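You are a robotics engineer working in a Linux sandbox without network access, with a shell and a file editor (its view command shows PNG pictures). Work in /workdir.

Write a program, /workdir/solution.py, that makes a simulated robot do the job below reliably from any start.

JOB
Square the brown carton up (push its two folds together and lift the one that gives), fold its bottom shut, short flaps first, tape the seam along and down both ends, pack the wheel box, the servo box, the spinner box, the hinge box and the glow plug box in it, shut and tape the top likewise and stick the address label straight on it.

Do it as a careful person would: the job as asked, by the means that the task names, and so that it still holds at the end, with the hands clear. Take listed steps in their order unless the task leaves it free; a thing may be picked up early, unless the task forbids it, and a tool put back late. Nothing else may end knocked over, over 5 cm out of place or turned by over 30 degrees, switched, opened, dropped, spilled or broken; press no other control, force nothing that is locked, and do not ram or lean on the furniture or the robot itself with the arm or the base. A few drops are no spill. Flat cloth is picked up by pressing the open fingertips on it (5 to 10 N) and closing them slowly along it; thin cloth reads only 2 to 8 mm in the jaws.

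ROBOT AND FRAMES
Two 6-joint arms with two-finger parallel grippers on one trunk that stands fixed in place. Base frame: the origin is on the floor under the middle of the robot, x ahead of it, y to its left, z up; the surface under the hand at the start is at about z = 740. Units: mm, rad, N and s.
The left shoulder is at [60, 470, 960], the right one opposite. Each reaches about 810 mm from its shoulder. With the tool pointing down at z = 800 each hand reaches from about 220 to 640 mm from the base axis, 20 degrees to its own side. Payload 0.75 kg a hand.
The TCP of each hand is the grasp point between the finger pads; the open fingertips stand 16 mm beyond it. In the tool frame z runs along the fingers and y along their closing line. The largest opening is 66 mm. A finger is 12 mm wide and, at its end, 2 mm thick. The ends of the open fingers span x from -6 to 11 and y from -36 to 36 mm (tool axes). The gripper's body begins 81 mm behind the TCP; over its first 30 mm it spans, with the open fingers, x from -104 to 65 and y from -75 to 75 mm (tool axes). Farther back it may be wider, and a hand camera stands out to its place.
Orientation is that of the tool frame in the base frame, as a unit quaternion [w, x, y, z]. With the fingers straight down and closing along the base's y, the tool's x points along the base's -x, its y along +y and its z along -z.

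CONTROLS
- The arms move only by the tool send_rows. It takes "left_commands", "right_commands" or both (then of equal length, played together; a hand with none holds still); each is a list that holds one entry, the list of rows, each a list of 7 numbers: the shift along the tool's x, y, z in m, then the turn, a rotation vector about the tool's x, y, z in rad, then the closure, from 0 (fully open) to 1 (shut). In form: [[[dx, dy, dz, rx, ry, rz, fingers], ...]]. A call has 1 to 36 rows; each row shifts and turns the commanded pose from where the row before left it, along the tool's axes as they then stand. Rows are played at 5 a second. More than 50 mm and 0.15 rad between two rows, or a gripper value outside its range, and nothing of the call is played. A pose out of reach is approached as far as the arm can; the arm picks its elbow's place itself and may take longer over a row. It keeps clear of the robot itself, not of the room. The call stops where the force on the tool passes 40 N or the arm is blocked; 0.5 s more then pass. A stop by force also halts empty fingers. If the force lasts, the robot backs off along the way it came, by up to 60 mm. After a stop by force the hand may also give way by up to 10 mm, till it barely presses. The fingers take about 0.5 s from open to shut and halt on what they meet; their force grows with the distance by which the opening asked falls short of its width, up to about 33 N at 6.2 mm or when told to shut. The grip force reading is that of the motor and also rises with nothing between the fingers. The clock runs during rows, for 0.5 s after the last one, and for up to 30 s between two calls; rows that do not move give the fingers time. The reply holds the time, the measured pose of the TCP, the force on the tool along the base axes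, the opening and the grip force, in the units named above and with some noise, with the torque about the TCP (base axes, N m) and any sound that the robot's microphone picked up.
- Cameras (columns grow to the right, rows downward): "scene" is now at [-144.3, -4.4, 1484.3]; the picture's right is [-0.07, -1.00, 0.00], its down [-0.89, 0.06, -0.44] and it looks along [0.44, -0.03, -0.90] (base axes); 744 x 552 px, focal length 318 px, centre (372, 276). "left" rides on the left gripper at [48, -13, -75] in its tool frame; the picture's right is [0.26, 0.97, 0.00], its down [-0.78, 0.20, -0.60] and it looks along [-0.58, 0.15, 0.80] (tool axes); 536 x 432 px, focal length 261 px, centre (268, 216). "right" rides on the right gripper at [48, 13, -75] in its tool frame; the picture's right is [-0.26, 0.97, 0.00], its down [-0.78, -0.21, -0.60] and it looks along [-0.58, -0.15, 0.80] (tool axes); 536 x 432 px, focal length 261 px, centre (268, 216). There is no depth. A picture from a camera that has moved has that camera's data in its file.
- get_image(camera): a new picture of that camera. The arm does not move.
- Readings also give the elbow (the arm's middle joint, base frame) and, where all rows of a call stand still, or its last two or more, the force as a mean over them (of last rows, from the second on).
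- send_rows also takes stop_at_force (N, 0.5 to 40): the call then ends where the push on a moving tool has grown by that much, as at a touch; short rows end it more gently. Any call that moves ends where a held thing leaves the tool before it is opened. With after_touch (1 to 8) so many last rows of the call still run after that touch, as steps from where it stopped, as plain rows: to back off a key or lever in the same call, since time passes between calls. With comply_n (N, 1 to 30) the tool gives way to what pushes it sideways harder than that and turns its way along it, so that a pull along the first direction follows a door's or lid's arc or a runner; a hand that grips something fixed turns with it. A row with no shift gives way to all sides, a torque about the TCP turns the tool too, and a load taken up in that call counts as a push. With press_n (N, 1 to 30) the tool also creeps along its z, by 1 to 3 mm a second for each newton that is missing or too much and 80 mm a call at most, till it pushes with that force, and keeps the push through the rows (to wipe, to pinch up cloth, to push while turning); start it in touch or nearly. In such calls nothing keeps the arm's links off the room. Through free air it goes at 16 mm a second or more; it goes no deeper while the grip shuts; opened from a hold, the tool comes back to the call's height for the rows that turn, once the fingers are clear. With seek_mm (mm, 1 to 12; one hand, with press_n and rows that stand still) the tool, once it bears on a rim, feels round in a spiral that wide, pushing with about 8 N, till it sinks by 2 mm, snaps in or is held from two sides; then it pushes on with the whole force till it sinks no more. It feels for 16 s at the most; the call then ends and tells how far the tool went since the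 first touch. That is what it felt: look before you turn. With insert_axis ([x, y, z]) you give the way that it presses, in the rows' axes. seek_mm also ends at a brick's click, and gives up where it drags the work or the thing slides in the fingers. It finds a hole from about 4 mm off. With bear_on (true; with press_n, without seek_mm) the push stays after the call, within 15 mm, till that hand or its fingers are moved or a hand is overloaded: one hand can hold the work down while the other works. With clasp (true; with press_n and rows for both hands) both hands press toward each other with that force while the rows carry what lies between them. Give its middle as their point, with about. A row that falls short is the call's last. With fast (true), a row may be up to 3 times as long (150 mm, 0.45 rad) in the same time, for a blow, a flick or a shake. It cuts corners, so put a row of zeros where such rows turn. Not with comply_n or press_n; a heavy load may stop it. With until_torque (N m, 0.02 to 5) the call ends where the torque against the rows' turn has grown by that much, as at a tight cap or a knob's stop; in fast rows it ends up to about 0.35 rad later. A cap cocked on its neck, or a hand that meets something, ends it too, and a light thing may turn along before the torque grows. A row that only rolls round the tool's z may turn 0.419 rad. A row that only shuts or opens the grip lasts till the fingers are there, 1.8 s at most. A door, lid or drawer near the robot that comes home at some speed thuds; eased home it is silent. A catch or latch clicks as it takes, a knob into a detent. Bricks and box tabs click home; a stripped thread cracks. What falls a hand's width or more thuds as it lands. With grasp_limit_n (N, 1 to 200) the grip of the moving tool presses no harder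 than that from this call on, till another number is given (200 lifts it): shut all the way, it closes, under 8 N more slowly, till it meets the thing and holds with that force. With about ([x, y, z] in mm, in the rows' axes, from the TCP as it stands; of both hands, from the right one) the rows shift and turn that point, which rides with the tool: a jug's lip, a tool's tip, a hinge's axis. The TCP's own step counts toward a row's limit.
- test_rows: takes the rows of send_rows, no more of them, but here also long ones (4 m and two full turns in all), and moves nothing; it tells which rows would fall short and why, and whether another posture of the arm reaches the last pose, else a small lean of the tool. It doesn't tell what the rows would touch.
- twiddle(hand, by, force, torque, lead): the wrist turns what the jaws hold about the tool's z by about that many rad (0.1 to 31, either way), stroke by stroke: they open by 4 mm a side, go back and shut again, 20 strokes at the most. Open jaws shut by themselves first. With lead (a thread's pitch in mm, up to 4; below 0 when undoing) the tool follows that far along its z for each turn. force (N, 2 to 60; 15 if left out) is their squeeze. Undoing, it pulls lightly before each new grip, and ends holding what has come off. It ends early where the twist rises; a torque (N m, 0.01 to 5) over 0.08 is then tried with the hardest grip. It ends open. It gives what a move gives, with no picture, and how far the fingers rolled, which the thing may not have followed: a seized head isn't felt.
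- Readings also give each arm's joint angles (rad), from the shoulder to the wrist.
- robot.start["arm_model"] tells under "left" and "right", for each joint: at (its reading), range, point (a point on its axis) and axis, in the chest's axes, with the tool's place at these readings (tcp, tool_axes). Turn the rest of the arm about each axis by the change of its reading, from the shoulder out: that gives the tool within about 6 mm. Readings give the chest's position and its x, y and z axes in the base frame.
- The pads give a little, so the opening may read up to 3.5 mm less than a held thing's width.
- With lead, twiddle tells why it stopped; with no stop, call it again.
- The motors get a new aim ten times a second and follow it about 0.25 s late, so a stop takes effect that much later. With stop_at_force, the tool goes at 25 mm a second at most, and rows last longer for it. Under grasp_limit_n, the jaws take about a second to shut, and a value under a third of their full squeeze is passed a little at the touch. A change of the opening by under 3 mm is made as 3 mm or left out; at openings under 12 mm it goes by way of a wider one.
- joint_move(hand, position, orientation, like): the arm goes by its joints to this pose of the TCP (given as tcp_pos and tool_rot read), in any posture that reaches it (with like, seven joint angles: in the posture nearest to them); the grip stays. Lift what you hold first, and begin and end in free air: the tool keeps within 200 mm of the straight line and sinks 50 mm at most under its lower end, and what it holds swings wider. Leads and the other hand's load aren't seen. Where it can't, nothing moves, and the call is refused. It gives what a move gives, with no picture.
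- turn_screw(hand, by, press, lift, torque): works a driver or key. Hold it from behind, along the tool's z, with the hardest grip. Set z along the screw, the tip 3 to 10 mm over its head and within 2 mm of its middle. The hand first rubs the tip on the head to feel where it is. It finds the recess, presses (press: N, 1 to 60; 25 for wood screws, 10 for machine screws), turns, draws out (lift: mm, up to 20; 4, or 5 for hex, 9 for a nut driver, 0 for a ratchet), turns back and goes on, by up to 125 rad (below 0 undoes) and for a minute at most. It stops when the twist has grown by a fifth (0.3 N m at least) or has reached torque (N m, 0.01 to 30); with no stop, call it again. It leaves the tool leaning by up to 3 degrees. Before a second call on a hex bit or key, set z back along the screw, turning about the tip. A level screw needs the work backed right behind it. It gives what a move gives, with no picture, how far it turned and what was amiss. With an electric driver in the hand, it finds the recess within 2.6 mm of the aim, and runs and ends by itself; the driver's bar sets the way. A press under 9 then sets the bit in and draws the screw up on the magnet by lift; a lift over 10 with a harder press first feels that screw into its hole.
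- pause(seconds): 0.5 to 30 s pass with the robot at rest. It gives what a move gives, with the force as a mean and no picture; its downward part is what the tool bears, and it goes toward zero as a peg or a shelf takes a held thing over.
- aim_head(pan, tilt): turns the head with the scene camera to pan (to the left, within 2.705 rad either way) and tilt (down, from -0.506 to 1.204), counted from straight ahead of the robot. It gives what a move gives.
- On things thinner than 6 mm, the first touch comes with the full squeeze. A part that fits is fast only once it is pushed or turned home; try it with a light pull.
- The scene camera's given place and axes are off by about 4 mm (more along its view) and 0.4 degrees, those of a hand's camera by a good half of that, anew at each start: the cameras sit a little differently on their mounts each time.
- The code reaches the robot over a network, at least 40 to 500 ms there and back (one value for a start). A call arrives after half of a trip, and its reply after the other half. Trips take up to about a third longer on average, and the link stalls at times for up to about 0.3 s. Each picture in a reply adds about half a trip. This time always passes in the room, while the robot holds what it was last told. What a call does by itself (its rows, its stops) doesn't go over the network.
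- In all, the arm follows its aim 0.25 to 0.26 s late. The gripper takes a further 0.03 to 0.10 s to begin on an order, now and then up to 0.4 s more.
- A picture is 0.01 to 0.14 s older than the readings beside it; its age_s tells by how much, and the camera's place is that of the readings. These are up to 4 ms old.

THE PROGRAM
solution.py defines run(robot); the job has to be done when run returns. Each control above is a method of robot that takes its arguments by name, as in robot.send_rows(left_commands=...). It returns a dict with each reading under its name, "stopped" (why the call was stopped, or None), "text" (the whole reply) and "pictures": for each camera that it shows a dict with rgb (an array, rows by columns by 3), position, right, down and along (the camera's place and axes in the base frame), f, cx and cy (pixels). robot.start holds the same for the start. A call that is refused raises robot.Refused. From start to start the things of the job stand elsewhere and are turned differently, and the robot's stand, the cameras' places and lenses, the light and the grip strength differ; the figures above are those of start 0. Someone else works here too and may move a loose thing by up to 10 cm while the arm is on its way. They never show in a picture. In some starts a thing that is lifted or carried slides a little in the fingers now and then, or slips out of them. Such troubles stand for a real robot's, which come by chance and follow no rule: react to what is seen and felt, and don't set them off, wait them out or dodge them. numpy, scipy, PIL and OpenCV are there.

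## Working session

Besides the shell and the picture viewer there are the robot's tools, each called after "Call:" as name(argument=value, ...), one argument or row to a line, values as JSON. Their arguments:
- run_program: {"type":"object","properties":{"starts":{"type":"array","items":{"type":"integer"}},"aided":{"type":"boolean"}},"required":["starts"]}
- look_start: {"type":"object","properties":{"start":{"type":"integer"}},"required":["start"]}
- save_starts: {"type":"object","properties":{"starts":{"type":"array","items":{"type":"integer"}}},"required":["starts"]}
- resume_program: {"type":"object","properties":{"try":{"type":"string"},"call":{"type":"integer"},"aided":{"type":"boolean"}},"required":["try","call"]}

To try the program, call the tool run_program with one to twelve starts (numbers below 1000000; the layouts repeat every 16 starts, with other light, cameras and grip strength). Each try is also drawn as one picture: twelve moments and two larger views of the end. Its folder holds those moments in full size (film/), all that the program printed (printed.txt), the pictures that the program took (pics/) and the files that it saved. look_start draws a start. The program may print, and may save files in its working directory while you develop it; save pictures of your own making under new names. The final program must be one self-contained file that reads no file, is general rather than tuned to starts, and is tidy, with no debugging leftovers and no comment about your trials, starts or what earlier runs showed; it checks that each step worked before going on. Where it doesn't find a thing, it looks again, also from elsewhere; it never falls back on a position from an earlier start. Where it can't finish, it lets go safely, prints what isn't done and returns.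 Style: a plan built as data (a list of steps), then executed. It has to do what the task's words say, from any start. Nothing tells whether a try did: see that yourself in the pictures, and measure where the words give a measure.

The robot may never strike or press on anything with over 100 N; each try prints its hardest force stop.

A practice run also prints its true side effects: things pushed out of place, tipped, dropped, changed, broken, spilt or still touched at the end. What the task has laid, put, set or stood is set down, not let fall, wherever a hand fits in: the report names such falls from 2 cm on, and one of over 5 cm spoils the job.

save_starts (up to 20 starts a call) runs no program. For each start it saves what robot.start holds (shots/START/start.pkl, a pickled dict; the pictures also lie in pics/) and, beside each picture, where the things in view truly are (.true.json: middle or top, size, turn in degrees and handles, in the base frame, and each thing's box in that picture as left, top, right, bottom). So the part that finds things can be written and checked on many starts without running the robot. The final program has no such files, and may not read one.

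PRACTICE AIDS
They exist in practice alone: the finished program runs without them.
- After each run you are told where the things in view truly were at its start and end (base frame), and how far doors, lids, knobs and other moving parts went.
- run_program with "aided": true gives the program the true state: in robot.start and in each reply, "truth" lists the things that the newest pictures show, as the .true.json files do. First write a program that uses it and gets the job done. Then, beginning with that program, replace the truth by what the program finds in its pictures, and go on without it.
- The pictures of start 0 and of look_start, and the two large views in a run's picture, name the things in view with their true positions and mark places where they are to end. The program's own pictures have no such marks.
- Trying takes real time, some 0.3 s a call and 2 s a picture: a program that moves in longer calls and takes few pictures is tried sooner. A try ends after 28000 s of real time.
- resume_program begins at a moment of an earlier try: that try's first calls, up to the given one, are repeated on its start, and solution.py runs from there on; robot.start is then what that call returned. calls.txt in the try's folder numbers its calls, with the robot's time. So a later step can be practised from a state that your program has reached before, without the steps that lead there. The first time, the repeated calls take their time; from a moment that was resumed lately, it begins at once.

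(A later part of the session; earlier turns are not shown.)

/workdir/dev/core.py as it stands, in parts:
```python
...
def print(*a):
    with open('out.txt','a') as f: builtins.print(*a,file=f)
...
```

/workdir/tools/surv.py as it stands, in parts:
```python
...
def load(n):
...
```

```bash
cd /workdir/runs/096_start95 && L=1 W=100 ../../tools/brief 96 95 21 22 | grep look | cut -c1-20 | tr '\n' ' '; ls v07* v08* | grep png | tr '\n' ' '; python3 - <<'E'
import pickle,glob
for f in sorted(glob.glob('v0[78]*.pkl'))[-8:]:
    d=pickle.load(open(f,'rb')); print(f,d['step'],d['truth'].get('blue tape gun'))
E
```

```text
 look v071s 279 bbf=  look v072s 281 btf=  look v073r 283   look v074s 295 btf=  look v075s 297 btf=  look v076r 299   look v077r 301   look v078r 303   look v079s 304 bbf=  look v080s 306 btf=  look v081r 308   look v082r 310   look v083r 312  v070s.png v071s.png v072s.png v073r.png v074s.png v075s.png v076r.png v077r.png v078r.png v079s.png v080s.png v081r.png v082r.png v083r.png v076r.pkl take the tape gun for the top {'name': 'blue tape gun', 'centre': [363.0, -563.0, 781.0], 'size': [307.0, 125.0, 58.0], 'yaw': -6.0, 'tilt': 90, 'foot_top_z': [643.0, 919.0], 'handles': [[276.0, -554.0, 743.0]]}
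v077r.pkl take the tape gun for the top {'name': 'blue tape gun', 'centre': [363.0, -563.0, 781.0], 'size': [307.0, 125.0, 58.0], 'yaw': -6.0, 'tilt': 90, 'foot_top_z': [643.0, 919.0], 'handles': [[276.0, -554.0, 743.0]]}
v078r.pkl take the tape gun for the top {'name': 'blue tape gun', 'centre': [363.0, -563.0, 781.0], 'size': [307.0, 125.0, 58.0], 'yaw': -6.0, 'tilt': 90, 'foot_top_z': [643.0, 919.0], 'handles': [[276.0, -554.0, 743.0]]}
v079s.pkl take the tape gun for the top {'name': 'blue tape gun', 'centre': [363.0, -563.0, 781.0], 'size': [307.0, 125.0, 58.0], 'yaw': -6.0, 'tilt': 90, 'foot_top_z': [643.0, 919.0], 'handles': [[276.0, -554.0, 743.0]]}
v080s.pkl take the tape gun for the top {'name': 'blue tape gun', 'centre': [363.0, -563.0, 781.0], 'size': [307.0, 125.0, 58.0], 'yaw': -6.0, 'tilt': 90, 'foot_top_z': [643.0, 919.0], 'handles': [[276.0, -554.0, 743.0]]}
v081r.pkl take the tape gun for the top {'name': 'blue tape gun', 'centre': [363.0, -563.0, 781.0], 'size': [307.0, 125.0, 58.0], 'yaw': -6.0, 'tilt': 90, 'foot_top_z': [643.0, 919.0], 'handles': [[276.0, -554.0, 743.0]]}
v082r.pkl take the tape gun for the top {'name': 'blue tape gun', 'centre': [363.0, -563.0, 781.0], 'size': [307.0, 125.0, 58.0], 'yaw': -6.0, 'tilt': 90, 'foot_top_z': [643.0, 919.0], 'handles': [[276.0, -554.0, 743.0]]}
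v083r.pkl take the tape gun for the top {'name': 'blue tape gun', 'centre': [363.0, -563.0, 781.0], 'size': [307.0, 125.0, 58.0], 'yaw': -6.0, 'tilt': 90, 'foot_top_z': [643.0, 919.0], 'handles': [[276.0, -554.0, 743.0]]}
```

```bash
cd /workdir; ls; wc -l src/*; cat src/10_core.py
```

```text
dev
pics
runs
shots
solution.py
src
start0
tools
v
   646 src/10_core.py
   378 src/20_sight.py
   142 src/30_finders.py
   197 src/40_cell.py
   343 src/50_carton.py
   219 src/60_tape.py
   223 src/70_boxes.py
   116 src/80_label.py
    72 src/90_plan.py
  2336 total
from collections import namedtuple
from copy import copy
from itertools import product

import cv2
import numpy as np
from scipy.optimize import least_squares
from scipy.spatial import cKDTree
from scipy.spatial.transform import Rotation

# Lengths are in mm, angles in rad unless a name or call says degrees. A pose is a 4x4 matrix.

PI = np.pi
X, Y, Z = np.eye(3)
rad, deg = np.radians, np.degrees
norm = np.linalg.norm

BENCH = 740.0


class Trouble(Exception):
    """A step cannot be carried out or has not worked."""


class Mishap(Trouble):
    """The same, with the hands among the things, so that they have to go back the way they came."""


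class Slip(Trouble):
    """What a hand held has left its fingers, and may now lie where the hand came from."""


# ---------------------------------------------------------------- geometry

def vec(*values):
    return np.array(values, float)


def unit(v):
    return np.asarray(v, float) / norm(v)


def wrap(angle, period=2 * PI):
    return (angle + period / 2) % period - period / 2


def rot(turn):
    return cv2.Rodrigues(np.asarray(turn, float))[0]


def rot_x(a):
    c, s = np.cos(a), np.sin(a)
    return np.array([[1, 0, 0], [0, c, -s], [0, s, c]])


def rot_y(a):
    c, s = np.cos(a), np.sin(a)
    return np.array([[c, 0, s], [0, 1, 0], [-s, 0, c]])


def rot_z(a):
    c, s = np.cos(a), np.sin(a)
    return np.array([[c, -s, 0], [s, c, 0], [0, 0, 1]])


def turn_of(matrix):
    return Rotation.from_matrix(matrix[:3, :3]).as_rotvec()


def pose(place=(0, 0, 0), axes=np.eye(3)):
    result = np.eye(4)
    result[:3, :3], result[:3, 3] = axes, place
    return result


def inverse(p):
    return pose(-p[:3, :3].T @ p[:3, 3], p[:3, :3].T)


def apply(p, points):
    return np.asarray(points, float) @ p[:3, :3].T + p[:3, 3]


def shifted(p, by):
    return pose(p[:3, 3] + by, p[:3, :3])


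def turned(p, turn, about):
    return pose(about, rot(turn)) @ pose(-np.asarray(about, float)) @ p


def blend(a, b, share):
    return pose(a[:3, 3] + share * (b[:3, 3] - a[:3, 3]), a[:3, :3] @ rot(share * turn_of(inverse(a) @ b)))


def gap(a, b):
    """Distance and angle between two poses."""
    return norm(a[:3, 3] - b[:3, 3]), norm(turn_of(inverse(a) @ b))


def between(keys, parts=4):
    """Rows of numbers in even steps from each key row to the next."""
    keys = np.array(keys, float)
    return [keys[0]] + [a + (b - a) * (k + 1) / parts for a, b in zip(keys, keys[1:]) for k in range(parts)]


def heading(angle):
    return vec(np.cos(angle), np.sin(angle), 0)


def yaw_of(v):
    return np.arctan2(v[1], v[0])


def tool_axes(along, x=None, y=None):
    """Tool axes with the fingers along a direction, and its x or its y as near as can be to a given one."""
    z = unit(along)
    x = unit(np.cross(y, z)) if x is None else unit(x - z * (x @ z))
    return np.column_stack([x, np.cross(z, x), z])


def tool_at(point, axes, tip=(0, 0, 0)):
    """The tool pose that puts a point of the tool (given in its own frame) at a point in the room."""
    return pose(point - axes @ np.asarray(tip, float), axes)


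def spins(angles, axis):
    """Rotation matrices about one base axis, for an array of angles."""
    i, j = (axis + 1) % 3, (axis + 2) % 3
    m = np.zeros(angles.shape + (3, 3))
    m[..., axis, axis], m[..., i, i], m[..., j, j] = 1, np.cos(angles), np.cos(angles)
    m[..., j, i], m[..., i, j] = np.sin(angles), -np.sin(angles)
    return m


def box_distance(frame, half, points):
    """Signed distance of points from a box."""
    beyond = np.abs(apply(inverse(frame), points)) - half
    return norm(np.maximum(beyond, 0), axis=-1) + np.minimum(beyond.max(-1), 0)


def block(low, high, frame=np.eye(4)):
    """A box as its frame and half sizes, from two opposite corners in some frame."""
    return frame @ pose((vec(*high) + low) / 2), (vec(*high) - low) / 2


# ---------------------------------------------------------------- one arm

STAND = block((-420, -900, 0), (178, 900, 833))
UPPER_ARM, FOREARM, HAND = vec(59.55, 0, 300), 300.0, 199.75
JOINT_LOW = vec(-3.054, -1.815, 0.035, -3.054, -1.832, -3.054)
JOINT_HIGH = vec(3.054, 1.221, 3.106, 3.054, 2.199, 3.054)
FULL_OPENING = 66.0


def hand_balls(width):
    """Balls (x, y, z, radius in the tool frame) that cover a hand."""
    fingers = [(2, side * (width / 2 + out), z, radius) for side in (1, -1)
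               for out, z, radius in ((1, 11, 9), (5, -8, 14), (10, -33, 20), (14, -61, 27))]
    rail = [(x, y, -96, 25) for x in (-12, 17) for y in (-57, -19, 19, 57)]
    cameras = [(-82, 0, -112, 40), (-45, 0, -120, 26), (48, 0, -85, 28)]
    return np.array(fingers + rail + cameras + [(0, 0, z, 42) for z in (-135, -170, -200)], float)


class Arm:
    """Kinematics, calibration and friction model of one arm. Joint vectors are as the motors read them."""

    def __init__(self, side, start):
        self.side = side
        self.sign = 1 if side == 'right' else -1
        self.shoulder = vec(*start['arm_model'][side]['point'][1]) + vec(*start['chest position']).round()
        self.errors = np.zeros(18)  # joint zeros (6), base shift and turn (6), camera shift and turn (6)
        self.take(start)
        self.restart()
        self.closure = 0.0
        self.hold(None)

    def take(self, reply):
        w, x, y, z = reply[self.side + '_tool_rot']
        self.read_pose = pose(reply[self.side + '_tcp_pos'], Rotation.from_quat([x, y, z, w]).as_matrix())
        self.joints = np.delete(reply[self.side + '_joint angles'], 2)
        self.width, self.force = reply[self.side + '_width'], vec(*reply[self.side + '_ft_force'])

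    def hold(self, name, grasp=np.eye(4), balls=(), way_back=()):
        """Notes what the hand carries: the tool's pose and covering balls (x, y, z, radius) in the thing's frame,
        and the poses by which it is put back, the last of them after the fingers have opened."""
        self.held, self.grasp, self.load, self.way_back = name, grasp, np.reshape(balls, (-1, 4)), list(way_back)
        self.girth = self.width

    def restart(self):
        """The commanded pose has become the measured one."""
        self.commanded = self.read_pose.copy()
        self.aim = self.joints.copy()
        self.lean = np.zeros(6)
        self.trim = np.zeros(6)

    def chain(self, q):
        """Elbow, wrist and tool pose of the ideal arm."""
        s = self.sign
        upper = rot_z(s * q[0]) @ rot_y(q[1])
        fore = upper @ rot_y(q[2])
        elbow = self.shoulder + upper @ UPPER_ARM
        wrist = elbow + FOREARM * fore[:, 2]
        axes = fore @ rot_z(s * q[3]) @ rot_y(q[4]) @ rot_z(s * q[5])
        return elbow, wrist, pose(wrist + HAND * axes[:, 2], axes)

    def ideal(self, q):
        return self.chain(q)[2]

    def balls(self, q, width=None):
        """Centres and radii of balls that cover the arm and its load, for an array of joint vectors."""
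        q, s = q + self.errors[:6], self.sign
        upper = spins(s * q[..., 0], 2) @ spins(q[..., 1], 1)
        fore = upper @ spins(q[..., 2], 1)
        axes = fore @ spins(s * q[..., 3], 2) @ spins(q[..., 4], 1) @ spins(s * q[..., 5], 2)
        above = self.shoulder + vec(0.5, 0.75, 1)[:, None] * (upper @ UPPER_ARM)[..., None, :]
        links = above[..., -1:, :] + np.linspace(60, FOREARM, 5)[:, None] * fore[..., None, :, 2]
        load = np.c_[apply(inverse(self.grasp), self.load[:, :3]), self.load[:, 3]]
        hand = np.vstack([hand_balls(self.width if width is None else width), load])
        held = links[..., -1:, :] + (hand[:, :3] + HAND * Z) @ np.swapaxes(axes, -1, -2)
        centres = apply(self.base_error(self.errors), np.concatenate([above, links, held], -2))
        return centres, np.r_[[48] * 3, [40] * 5, hand[:, 3]]

    def base_error(self, errors):
        return shifted(turned(np.eye(4), errors[9:12], self.shoulder), errors[6:9])

    def true(self, q, errors=None):
        errors = self.errors if errors is None else errors
        return self.base_error(errors) @ self.ideal(q + errors[:6])

    @property
    def at(self):
        """Where the tool truly is."""
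        return self.true(self.joints) @ inverse(self.ideal(self.joints)) @ self.read_pose

    @property
    def goal(self):
        """Where the tool is meant to be."""
        return self.true(self.aim)

    def outward(self, p):
        """The level direction from the shoulder to a pose."""
        return heading(yaw_of(p[:3, 3] - self.shoulder))

    def postures(self, target):
        """The joint vectors (wrist bent one way or the other) that put the tool at a true pose."""
        p, s = inverse(self.base_error(self.errors)) @ target, self.sign
        w = p[:3, 3] - HAND * p[:3, 2] - self.shoulder
        upper = norm(UPPER_ARM)
        cosine = (w @ w - upper ** 2 - FOREARM ** 2) / (2 * upper * FOREARM)
        if abs(cosine) > 0.995:
            return []
        bend, kink = np.arccos(cosine), np.arctan2(UPPER_ARM[0], UPPER_ARM[2])
        slope = np.arctan2(np.hypot(w[0], w[1]), w[2])
        lift = slope - np.arctan2(FOREARM * np.sin(bend), upper + FOREARM * np.cos(bend)) - kink
        m = (rot_z(yaw_of(w)) @ rot_y(lift + bend + kink)).T @ p[:3, :3]
        return [vec(s * yaw_of(w), lift, bend + kink, s * np.arctan2(k * m[1, 2], k * m[0, 2]),
                    k * np.arccos(np.clip(m[2, 2], -1, 1)), s * np.arctan2(k * m[2, 1], -k * m[2, 0]))
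                - self.errors[:6] for k in (1, -1)]

    @staticmethod
    def slack(q):
        return min((q - JOINT_LOW).min(), (JOINT_HIGH - q).min())

    def follow(self, poses, q=None):
        """The joints along a run of true poses, or None where the arm cannot follow it."""
        q, track = self.aim if q is None else q, []
        for p in poses:
            options = [q + wrap(option - q) for option in self.postures(p)]
            if not options:
                return None
            q = min(options, key=lambda option: np.abs(option - q).sum())
            if self.slack(q) < 0.02:
                return None
            track.append(q)
        return track

    def ways(self, poses):
        """The joint tracks by which the arm can follow a run of true poses, each with how awkward it is."""
        if not poses or not all(self.postures(p) for p in poses):
            return []
        dense = poses[:1] + [blend(a, b, k / 3) for a, b in zip(poses, poses[1:]) for k in (1, 2, 3)]
        tracks = filter(None, (self.follow(dense, wrap(q)) for q in self.postures(poses[0])))
        return [(self.awkwardness(np.array(track)), np.array(track)) for track in tracks]

    def awkwardness(self, track):
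        travel = np.abs(np.diff(track, axis=0, prepend=[self.aim])).sum()
        cramped, straight = 0.25 - self.slack(track), 0.35 - np.abs(track[:, 4]).min()
        stretched = 0.55 - track[:, 2].min()
        return 0.3 * travel + 30 * max(0, cramped) + 30 * max(0, straight) + 15 * max(0, stretched)

    def command_for(self, q):
        """Aims at these joints; returns the joints to command, given that each trails by its friction."""
        self.lean = np.clip(self.lean + (q - self.aim) / 0.0015, -1, 1)
        self.aim = q
        reach = norm((self.chain(q)[1] - self.shoulder)[:2])
        rising = vec(-3, 2, 0, -3, -2, -4)
        falling = vec(2, 18 + 0.048 * reach, 15, 4, 4.5, 2)
        lag = (rising + falling + self.lean * (rising - falling)) / 2000
        return np.clip(q - lag - self.trim, JOINT_LOW + 0.004, JOINT_HIGH - 0.004)


# ---------------------------------------------------------------- both arms and the head

ROW_TIME, ROWS_PER_CALL = 0.2, 36
MARGIN = 25.0


def closure_for(width):
    return float(np.clip(1 - width / FULL_OPENING, 0, 1))


def choices(**values):
    """All combinations of some named values, each with a handicap that grows the later its values are listed."""
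    combinations = product(*(enumerate(listed) for listed in values.values()))
    table = [(sum(rank for rank, _ in combination), dict(zip(values, (value for _, value in combination))))
             for combination in combinations]
    return sorted(table, key=lambda entry: entry[0])


# Something that one hand does, or two in step. make(cell, arm, **option) gives a hand's run of poses; two hands take
# the same of the shared options. On their way the hands keep clear of all that they are not meant to touch.
Motion = namedtuple('Motion', 'make sides width touched shared options')
# One way for an arm to make a motion: the option taken, its run of poses, its joint track and what it costs.
Way = namedtuple('Way', 'option run track cost')
BOTH = 'left right'


def motion(sides, width, touched=('carton',), shared=choices(), **options):
    return lambda make: Motion(make, sides.split(), width, touched, shared, choices(**options))


def legs(ways, first, last=None):
    """Part of each arm's run."""
    return {arm: way.run[first:last] for arm, way in ways.items()}


class Body:
    """Moves the arms to true poses."""

    def __init__(self, robot):
        self.robot = robot
        self.left, self.right = Arm('left', robot.start), Arm('right', robot.start)
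        self.arms = (self.left, self.right)
        self.heard = ''
        self.trail = []  # each arm's joints and closure, row by row, since the hands were last in free air

    def surroundings(self):
        return {'bench': block((-500, -1500, 0), (1300, 1500, BENCH - 20)), 'own stand': STAND,
                'own head': block((-320, -150, 1380), (-60, 150, 1600))}

    def obstacles(self, *touched):
        """Everything known that the hands have to keep clear of, as boxes by name."""
        return {name: box for name, box in self.surroundings().items() if name not in touched}

    def other(self, arm):
        return self.left if arm is self.right else self.right

    def call(self, control, **arguments):
        try:
            reply = getattr(self.robot, control)(**arguments)
        except self.robot.Refused as refusal:
            raise Trouble(f'{control} was refused: {refusal}')
        self.heard = reply.get('heard') or ''
        if 'left_tcp_pos' in reply:
            for arm in self.arms:
                arm.take(reply)
        return reply

    def wait(self, seconds):
        self.call('pause', seconds=seconds)

    def go_by_joints(self, arm, q):
        target = arm.ideal(q)
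        x, y, z, w = Rotation.from_matrix(target[:3, :3]).as_quat().tolist()
        reply = self.call('joint_move', hand=arm.side, position=target[:3, 3].tolist(), orientation=[w, x, y, z],
                          like=np.insert(q, 2, 0).tolist())
        arm.restart()
        self.trail = []
        if reply['stopped']:
            raise Trouble(f"the {arm.side} arm was stopped: {reply['stopped']}")
        arm.commanded = target

    def anchor(self, arm):
        """Makes the commanded pose known again, with the hand in free air."""
        self.go_by_joints(arm, arm.joints - vec(0, 0.015, 0.005, 0, 0, 0))

    def play(self, tracks, widths=None):
        """Plays joint tracks, one entry a row."""
        count = max(len(track) for track in tracks.values())
        tracks = {arm: list(track) + [track[-1]] * (count - len(track)) for arm, track in tracks.items()}
        poses, closures, strides, before = {}, {}, [], {arm: (arm.aim, arm.closure) for arm in self.arms}
        for arm, track in tracks.items():
            strides.append(np.abs(np.diff(track, axis=0, prepend=[arm.aim])).max(1))
            poses[arm] = [arm.commanded] + [arm.ideal(arm.command_for(q)) for q in track]
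            width = (widths or {}).get(arm)
            closures[arm] = ([arm.closure] * count if width is None else
                             [closure_for(w) for w in np.broadcast_to(width, count)])
        trail = [before] + [{**before, **{arm: (tracks[arm][i], closures[arm][i]) for arm in tracks}} for i in range(count)]
        rows = {arm: [] for arm in tracks}
        for i in range(count):
            steps = [gap(p[i], p[i + 1]) for p in poses.values()]
            parts = int(max(*(max(d / 49, a / 0.147) for d, a in steps), np.max(strides, 0)[i] / 0.28)) + 1
            for arm, p in poses.items():
                for k in range(parts):
                    step = inverse(blend(p[i], p[i + 1], k / parts)) @ blend(p[i], p[i + 1], (k + 1) / parts)
                    rows[arm].append([*(step[:3, 3] / 1000).tolist(), *turn_of(step).tolist(), closures[arm][i]])
        for first in range(0, len(rows[arm]), ROWS_PER_CALL):
            commands = {arm.side + '_commands': [rows[arm][first:first + ROWS_PER_CALL]] for arm in tracks}
            reply = self.call('send_rows', **commands)
            for arm in tracks:
                arm.closure = commands[arm.side + '_commands'][0][-1][6]
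            stop = reply['stopped'] or next((key for key in reply if 'out of reach' in key), None)
            if stop:
                for arm in tracks:
                    arm.restart()
                reached = np.argmin([sum(norm(row[arm][0] - arm.joints) for arm in tracks) for row in trail])
                self.trail += trail[:reached + 1]
                if 'left the tool' not in stop:
                    raise Mishap(f'a move was cut short: {stop}')
                (self.left if 'left hand' in stop else self.right).hold(None)
                raise Slip(f'a move was cut short: {stop}')
        self.trail += trail
        for arm in tracks:
            arm.commanded = poses[arm][-1]

    def retrace(self):
        """Undoes what the hands, fingers and all, have done since they were last in free air."""
        trail = self.trail[::-1]
        for arm in self.arms:
            self.anchor(arm)
        if trail:
            self.play({arm: [row[arm][0] for row in trail] for arm in self.arms},
                      {arm: [FULL_OPENING * (1 - row[arm][1]) for row in trail] for arm in self.arms})
        for arm in self.arms:
            if arm.closure < 1:
                arm.hold(None)

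    def withdraw(self):
        """Opens empty hands a little and draws them straight back; then takes both up, as far as there is room."""
        for arm in self.arms:
            self.anchor(arm)
        self.grip({arm: max(arm.width, 20) for arm in self.arms if not arm.held})
        for arm in self.arms:
            for length, height in product([0] if arm.held else (60, 30, 0), (400, 280, 200, 120)):
                back = shifted(arm.goal, -length * arm.goal[:3, 2])
                route = [back, shifted(back, max(0, BENCH + height - back[2, 3]) * Z)]
                track = arm.follow(route)
                if track and min(self.gaps(arm, np.array(track), None, self.obstacles('carton'), ()).values()) > -12:
                    self.move({arm: route}, speed=100)
                    break

    def move(self, routes, speed=150, widths=None, dwell=0):
        """Follows routes of true poses in straight lines, the arms keeping step.
        The speed, and a hand's width, is one number or one for each pose of the route."""
        routes = {arm: [arm.goal] + (route if isinstance(route, list) else [route]) for arm, route in routes.items()}
        poses, done = {arm: [] for arm in routes}, []
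        count = max(len(route) for route in routes.values()) - 1
        for i, pace in enumerate(np.broadcast_to(speed, count)):
            ends = {arm: (route[min(i, len(route) - 1)], route[min(i + 1, len(route) - 1)])
                    for arm, route in routes.items()}
            time = max(max(d / pace, a / 0.65) for d, a in (gap(*leg) for leg in ends.values()))
            shares = np.linspace(0, 1, max(1, int(np.ceil(time / ROW_TIME - 0.05))) + 1)[1:]
            done += list(i + shares)
            for arm, leg in ends.items():
                poses[arm] += [blend(*leg, share) for share in shares]
        tracks = {arm: arm.follow(poses[arm]) for arm in routes}
        for arm, track in tracks.items():
            if track is None:
                raise Mishap(f'the {arm.side} arm cannot reach {routes[arm][-1][:3, 3].round()}')
        widths = {arm: np.interp(done + done[-1:] * dwell, 1 + np.arange(np.size(w)), np.ravel(w))
                  for arm, w in (widths or {}).items()}
        self.play({arm: track + [track[-1]] * dwell for arm, track in tracks.items()}, widths)

    def grip(self, widths, rows=4):
        self.play({arm: [arm.aim] * rows for arm in widths}, widths)

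    def settle(self, *arms, within=1.2, tries=2):
        """Works off what is left between where the hands are and where they are meant to be."""
        for _ in range(tries):
            off = [arm for arm in arms if gap(arm.at, arm.goal)[0] > within]
            if not off:
                return
            for arm in off:
                miss = arm.joints - arm.aim
                moved = np.abs(miss) > 0.0012
                same_way = moved & (np.sign(-miss) == np.sign(arm.lean))
                arm.trim = np.clip(arm.trim + np.where(same_way, miss, 0), -0.06, 0.06)
                arm.lean = np.where(moved, np.sign(-miss), arm.lean)
            self.play({arm: [arm.aim] * 2 for arm in off})

    def gaps(self, arm, track, width, obstacles, others):
        """How near an arm's track comes to each obstacle, and to the other arm on its track."""
        centres, radii = arm.balls(track, width)
        gaps = {name: (box_distance(*box, centres) - radii).min() for name, box in obstacles.items()}
        if len(others):
            far_centres, far_radii = self.other(arm).balls(np.array(others), width)
            spans = norm(centres[::3, :, None] - far_centres[::3, None], axis=-1) - radii[:, None] - far_radii
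            gaps['other arm'] = spans.min()
        return gaps

    def best_way(self, arm, make, options, width, obstacles, others=()):
        """Of the runs that the options give, the one that suits the arm best and leaves it most room."""
        best = None
        for handicap, option in options:
            if best and handicap + 1 > best.cost:
                break
            run = make(self, arm, **option)
            for awkwardness, track in arm.ways(run):
                gaps = vec(*self.gaps(arm, track, width, obstacles, others).values())
                cost = handicap + awkwardness + 0.4 * np.maximum(0, 12 - gaps).sum()
                if gaps.min() > -12 and (best is None or cost < best.cost):
                    best = Way(option, run, track, cost)
        return best

    def weigh(self, action, **details):
        """The least cost at which a motion can be made, and each arm's way in it."""
        arms, obstacles = [getattr(self, side) for side in action.sides], self.obstacles(*action.touched)
        least, best = np.inf, None
        for handicap, common in action.shared:
            if handicap + 2 > least:
                break
            ways, others = {}, [self.other(arms[0]).aim] if len(arms) == 1 and 'other arm' not in action.touched else ()
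            for arm in arms:
                options = [(rank, {**option, **common, **details}) for rank, option in action.options]
                way = self.best_way(arm, action.make, options, action.width, obstacles, others)
                if not way:
                    break
                ways[arm], others = way, way.track
            cost = handicap + sum(way.cost for way in ways.values())
            if len(ways) == len(arms) and cost < least:
                least, best = cost, ways
        return least, best

    def choose(self, action, **details):
        ways = self.weigh(action, **details)[1]
        if not ways:
            raise Trouble(f'no way is found for the {action.make.__name__.replace("_", " ")}')
        return ways

    def supposing(self, **changes):
        """A copy to plan with, in which some things are otherwise."""
        supposed = copy(self)
        vars(supposed).update(changes)
        return supposed

    def visit(self, targets, widths=None):
        """Swings each hand that can get there to the best of some poses. Returns the arms that went."""
        ways = {arm: self.best_way(arm, lambda *_, target: [target], choices(target=poses), None, self.obstacles())
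                for arm, poses in targets.items()}
        ways = {arm: way for arm, way in ways.items() if way}
        if ways:
            self.trail = []
            self.swing(ways, widths)
        return list(ways)

    def pinch(self, name, widths, tolerance):
        """Shuts hands on a thing, of which each is to find a known width between its fingers."""
        self.grip(dict.fromkeys(widths, 0))
        if any(abs(arm.width - width) > tolerance for arm, width in widths.items()):
            raise Mishap(f'the fingers have missed the {name}')

    def make_sure_of(self, arm):
        """Checks, in free air, that a hand still has what it took."""
        name = arm.held
        if arm.width < arm.girth - 6:
            arm.hold(None)
            raise Trouble(f'the {name} has slipped out of the fingers')

    def put_back(self, arm):
        """Sets down what a hand holds where it was taken from."""
        route, ways = arm.way_back, arm.ways(arm.way_back)
        if not ways:
            raise Trouble(f'no way is found to put the {arm.held} back')
        cost, track = min(ways, key=lambda way: way[0])
        self.trail = []
        self.swing({arm: Way(None, route, track, cost)})
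        self.move({arm: route[1:-1]}, speed=np.linspace(160, 90, len(route) - 2), dwell=1)
        self.grip({arm: arm.girth + 18})
        arm.hold(None)
        self.move({arm: route[-1]})

    def detour(self, arm, end, others):
        """A short, smooth curve of joint vectors to the end that keeps clear of everything known."""
        boxes = [*self.obstacles().values(), block((-500, -1500, 0), (1300, 1500, BENCH + 55))]
        far_centres, far_radii = self.other(arm).balls(np.array(others))
        far = cKDTree(far_centres.reshape(-1, 3))

        def clearance(q):
            centres, radii = arm.balls(q)
            spans, which = far.query(centres, distance_upper_bound=150)
            gaps = [spans - np.take(far_radii, which, mode='wrap')] + [box_distance(*box, centres) for box in boxes]
            return np.stack([(each - radii).min(-1) for each in gaps], -1)

        s = np.linspace(0, 1, 33)[:, None]
        straight = arm.aim + s * (end - arm.aim)
        bumps = np.hstack([3 * s * (1 - s) ** 2, 3 * s ** 2 * (1 - s)])
        first, last = clearance(straight[[0, -1]])
        rise = min(150, 0.5 * norm(arm.balls(end)[0] - arm.balls(arm.aim)[0], axis=1).mean())
        wanted = np.minimum(MARGIN, np.minimum(first + rise * s, last + rise * (1 - s)))

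        def judge(bends):
            curves = straight + bumps @ bends
            short = np.maximum(0, wanted - clearance(curves)).max(-1)
            beyond = np.maximum(0, np.maximum(JOINT_LOW + 0.02 - curves, curves - JOINT_HIGH + 0.02))
            length = norm(np.diff(curves, axis=1) * (2, 2, 1.5, 1, 1, 1), axis=2).sum(1)
            return length + 0.04 * short.sum(1) + 0.1 * short.max(1) + 50 * beyond.sum((1, 2)), short.max(1)

        dice = np.random.default_rng(0)
        best = np.zeros((2, 6))
        for spread in (0.3, 0.7, 1.2):
            if judge(best[None])[1][0] < 6:
                return straight + bumps @ best
            middle, scatter = np.tile(vec(0, -0.3, -0.1, 0, 0, 0), (2, 1)), np.full((2, 6), spread)
            for _ in range(8):
                bends = np.concatenate([[best], middle + scatter * dice.normal(size=(31, 2, 6))])
                elite = bends[np.argsort(judge(bends)[0])[:6]]
                best, middle, scatter = elite[0], elite.mean(0), 0.5 * scatter + 0.5 * elite.std(0)
        if judge(best[None])[1][0] > MARGIN - 6:
            raise Trouble(f'the {arm.side} arm finds no free way to {arm.true(end)[:3, 3].round()}')
        return straight + bumps @ best

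    def swing(self, ways, widths=None, speed=240, turning=0.7):
        """Goes through free air to where each arm's way begins. Empty hands open to their widths meanwhile."""
        tracks, widths = {}, {arm: width for arm, width in (widths or {}).items() if not arm.held}
        for arm, way in ways.items():
            other = self.other(arm)
            others = tracks.get(other, [other.aim, ways[other].track[0] if other in ways else other.aim])
            curve = self.detour(arm, way.track[0], others)
            poses = [arm.ideal(q) for q in curve]
            steps = np.array([gap(a, b) for a, b in zip(poses, poses[1:])]) / (speed, turning)
            times = np.maximum(steps.max(1), np.abs(np.diff(curve, axis=0)).max(1) / (1.7 * turning))
            clock = np.r_[0, np.cumsum(times + 1e-6)]
            ticks = np.linspace(0, clock[-1], int(np.ceil(clock[-1] / ROW_TIME)) + 1)
            tracks[arm] = np.column_stack([np.interp(ticks, clock, joint) for joint in curve.T])
        for arm, track in tracks.items():
            straight = np.flatnonzero(np.abs(track[:, 4]) < 0.25)
            if len(straight) and track[:, 4].min() < 0 < track[:, 4].max():
                # Rows cannot lead a wrist through its straight position, so the robot's joint move does that stretch.
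                self.play({arm: track[:straight[0] + 1]}, widths)
                self.go_by_joints(arm, track[straight[-1]])
                tracks[arm] = track[straight[-1]:]
        self.play({arm: track[min(1, len(track) - 1):] for arm, track in tracks.items()}, widths)
        for arm in ways:
            if np.abs(arm.joints - arm.aim).max() > 0.3:
                self.go_by_joints(arm, arm.aim)
```

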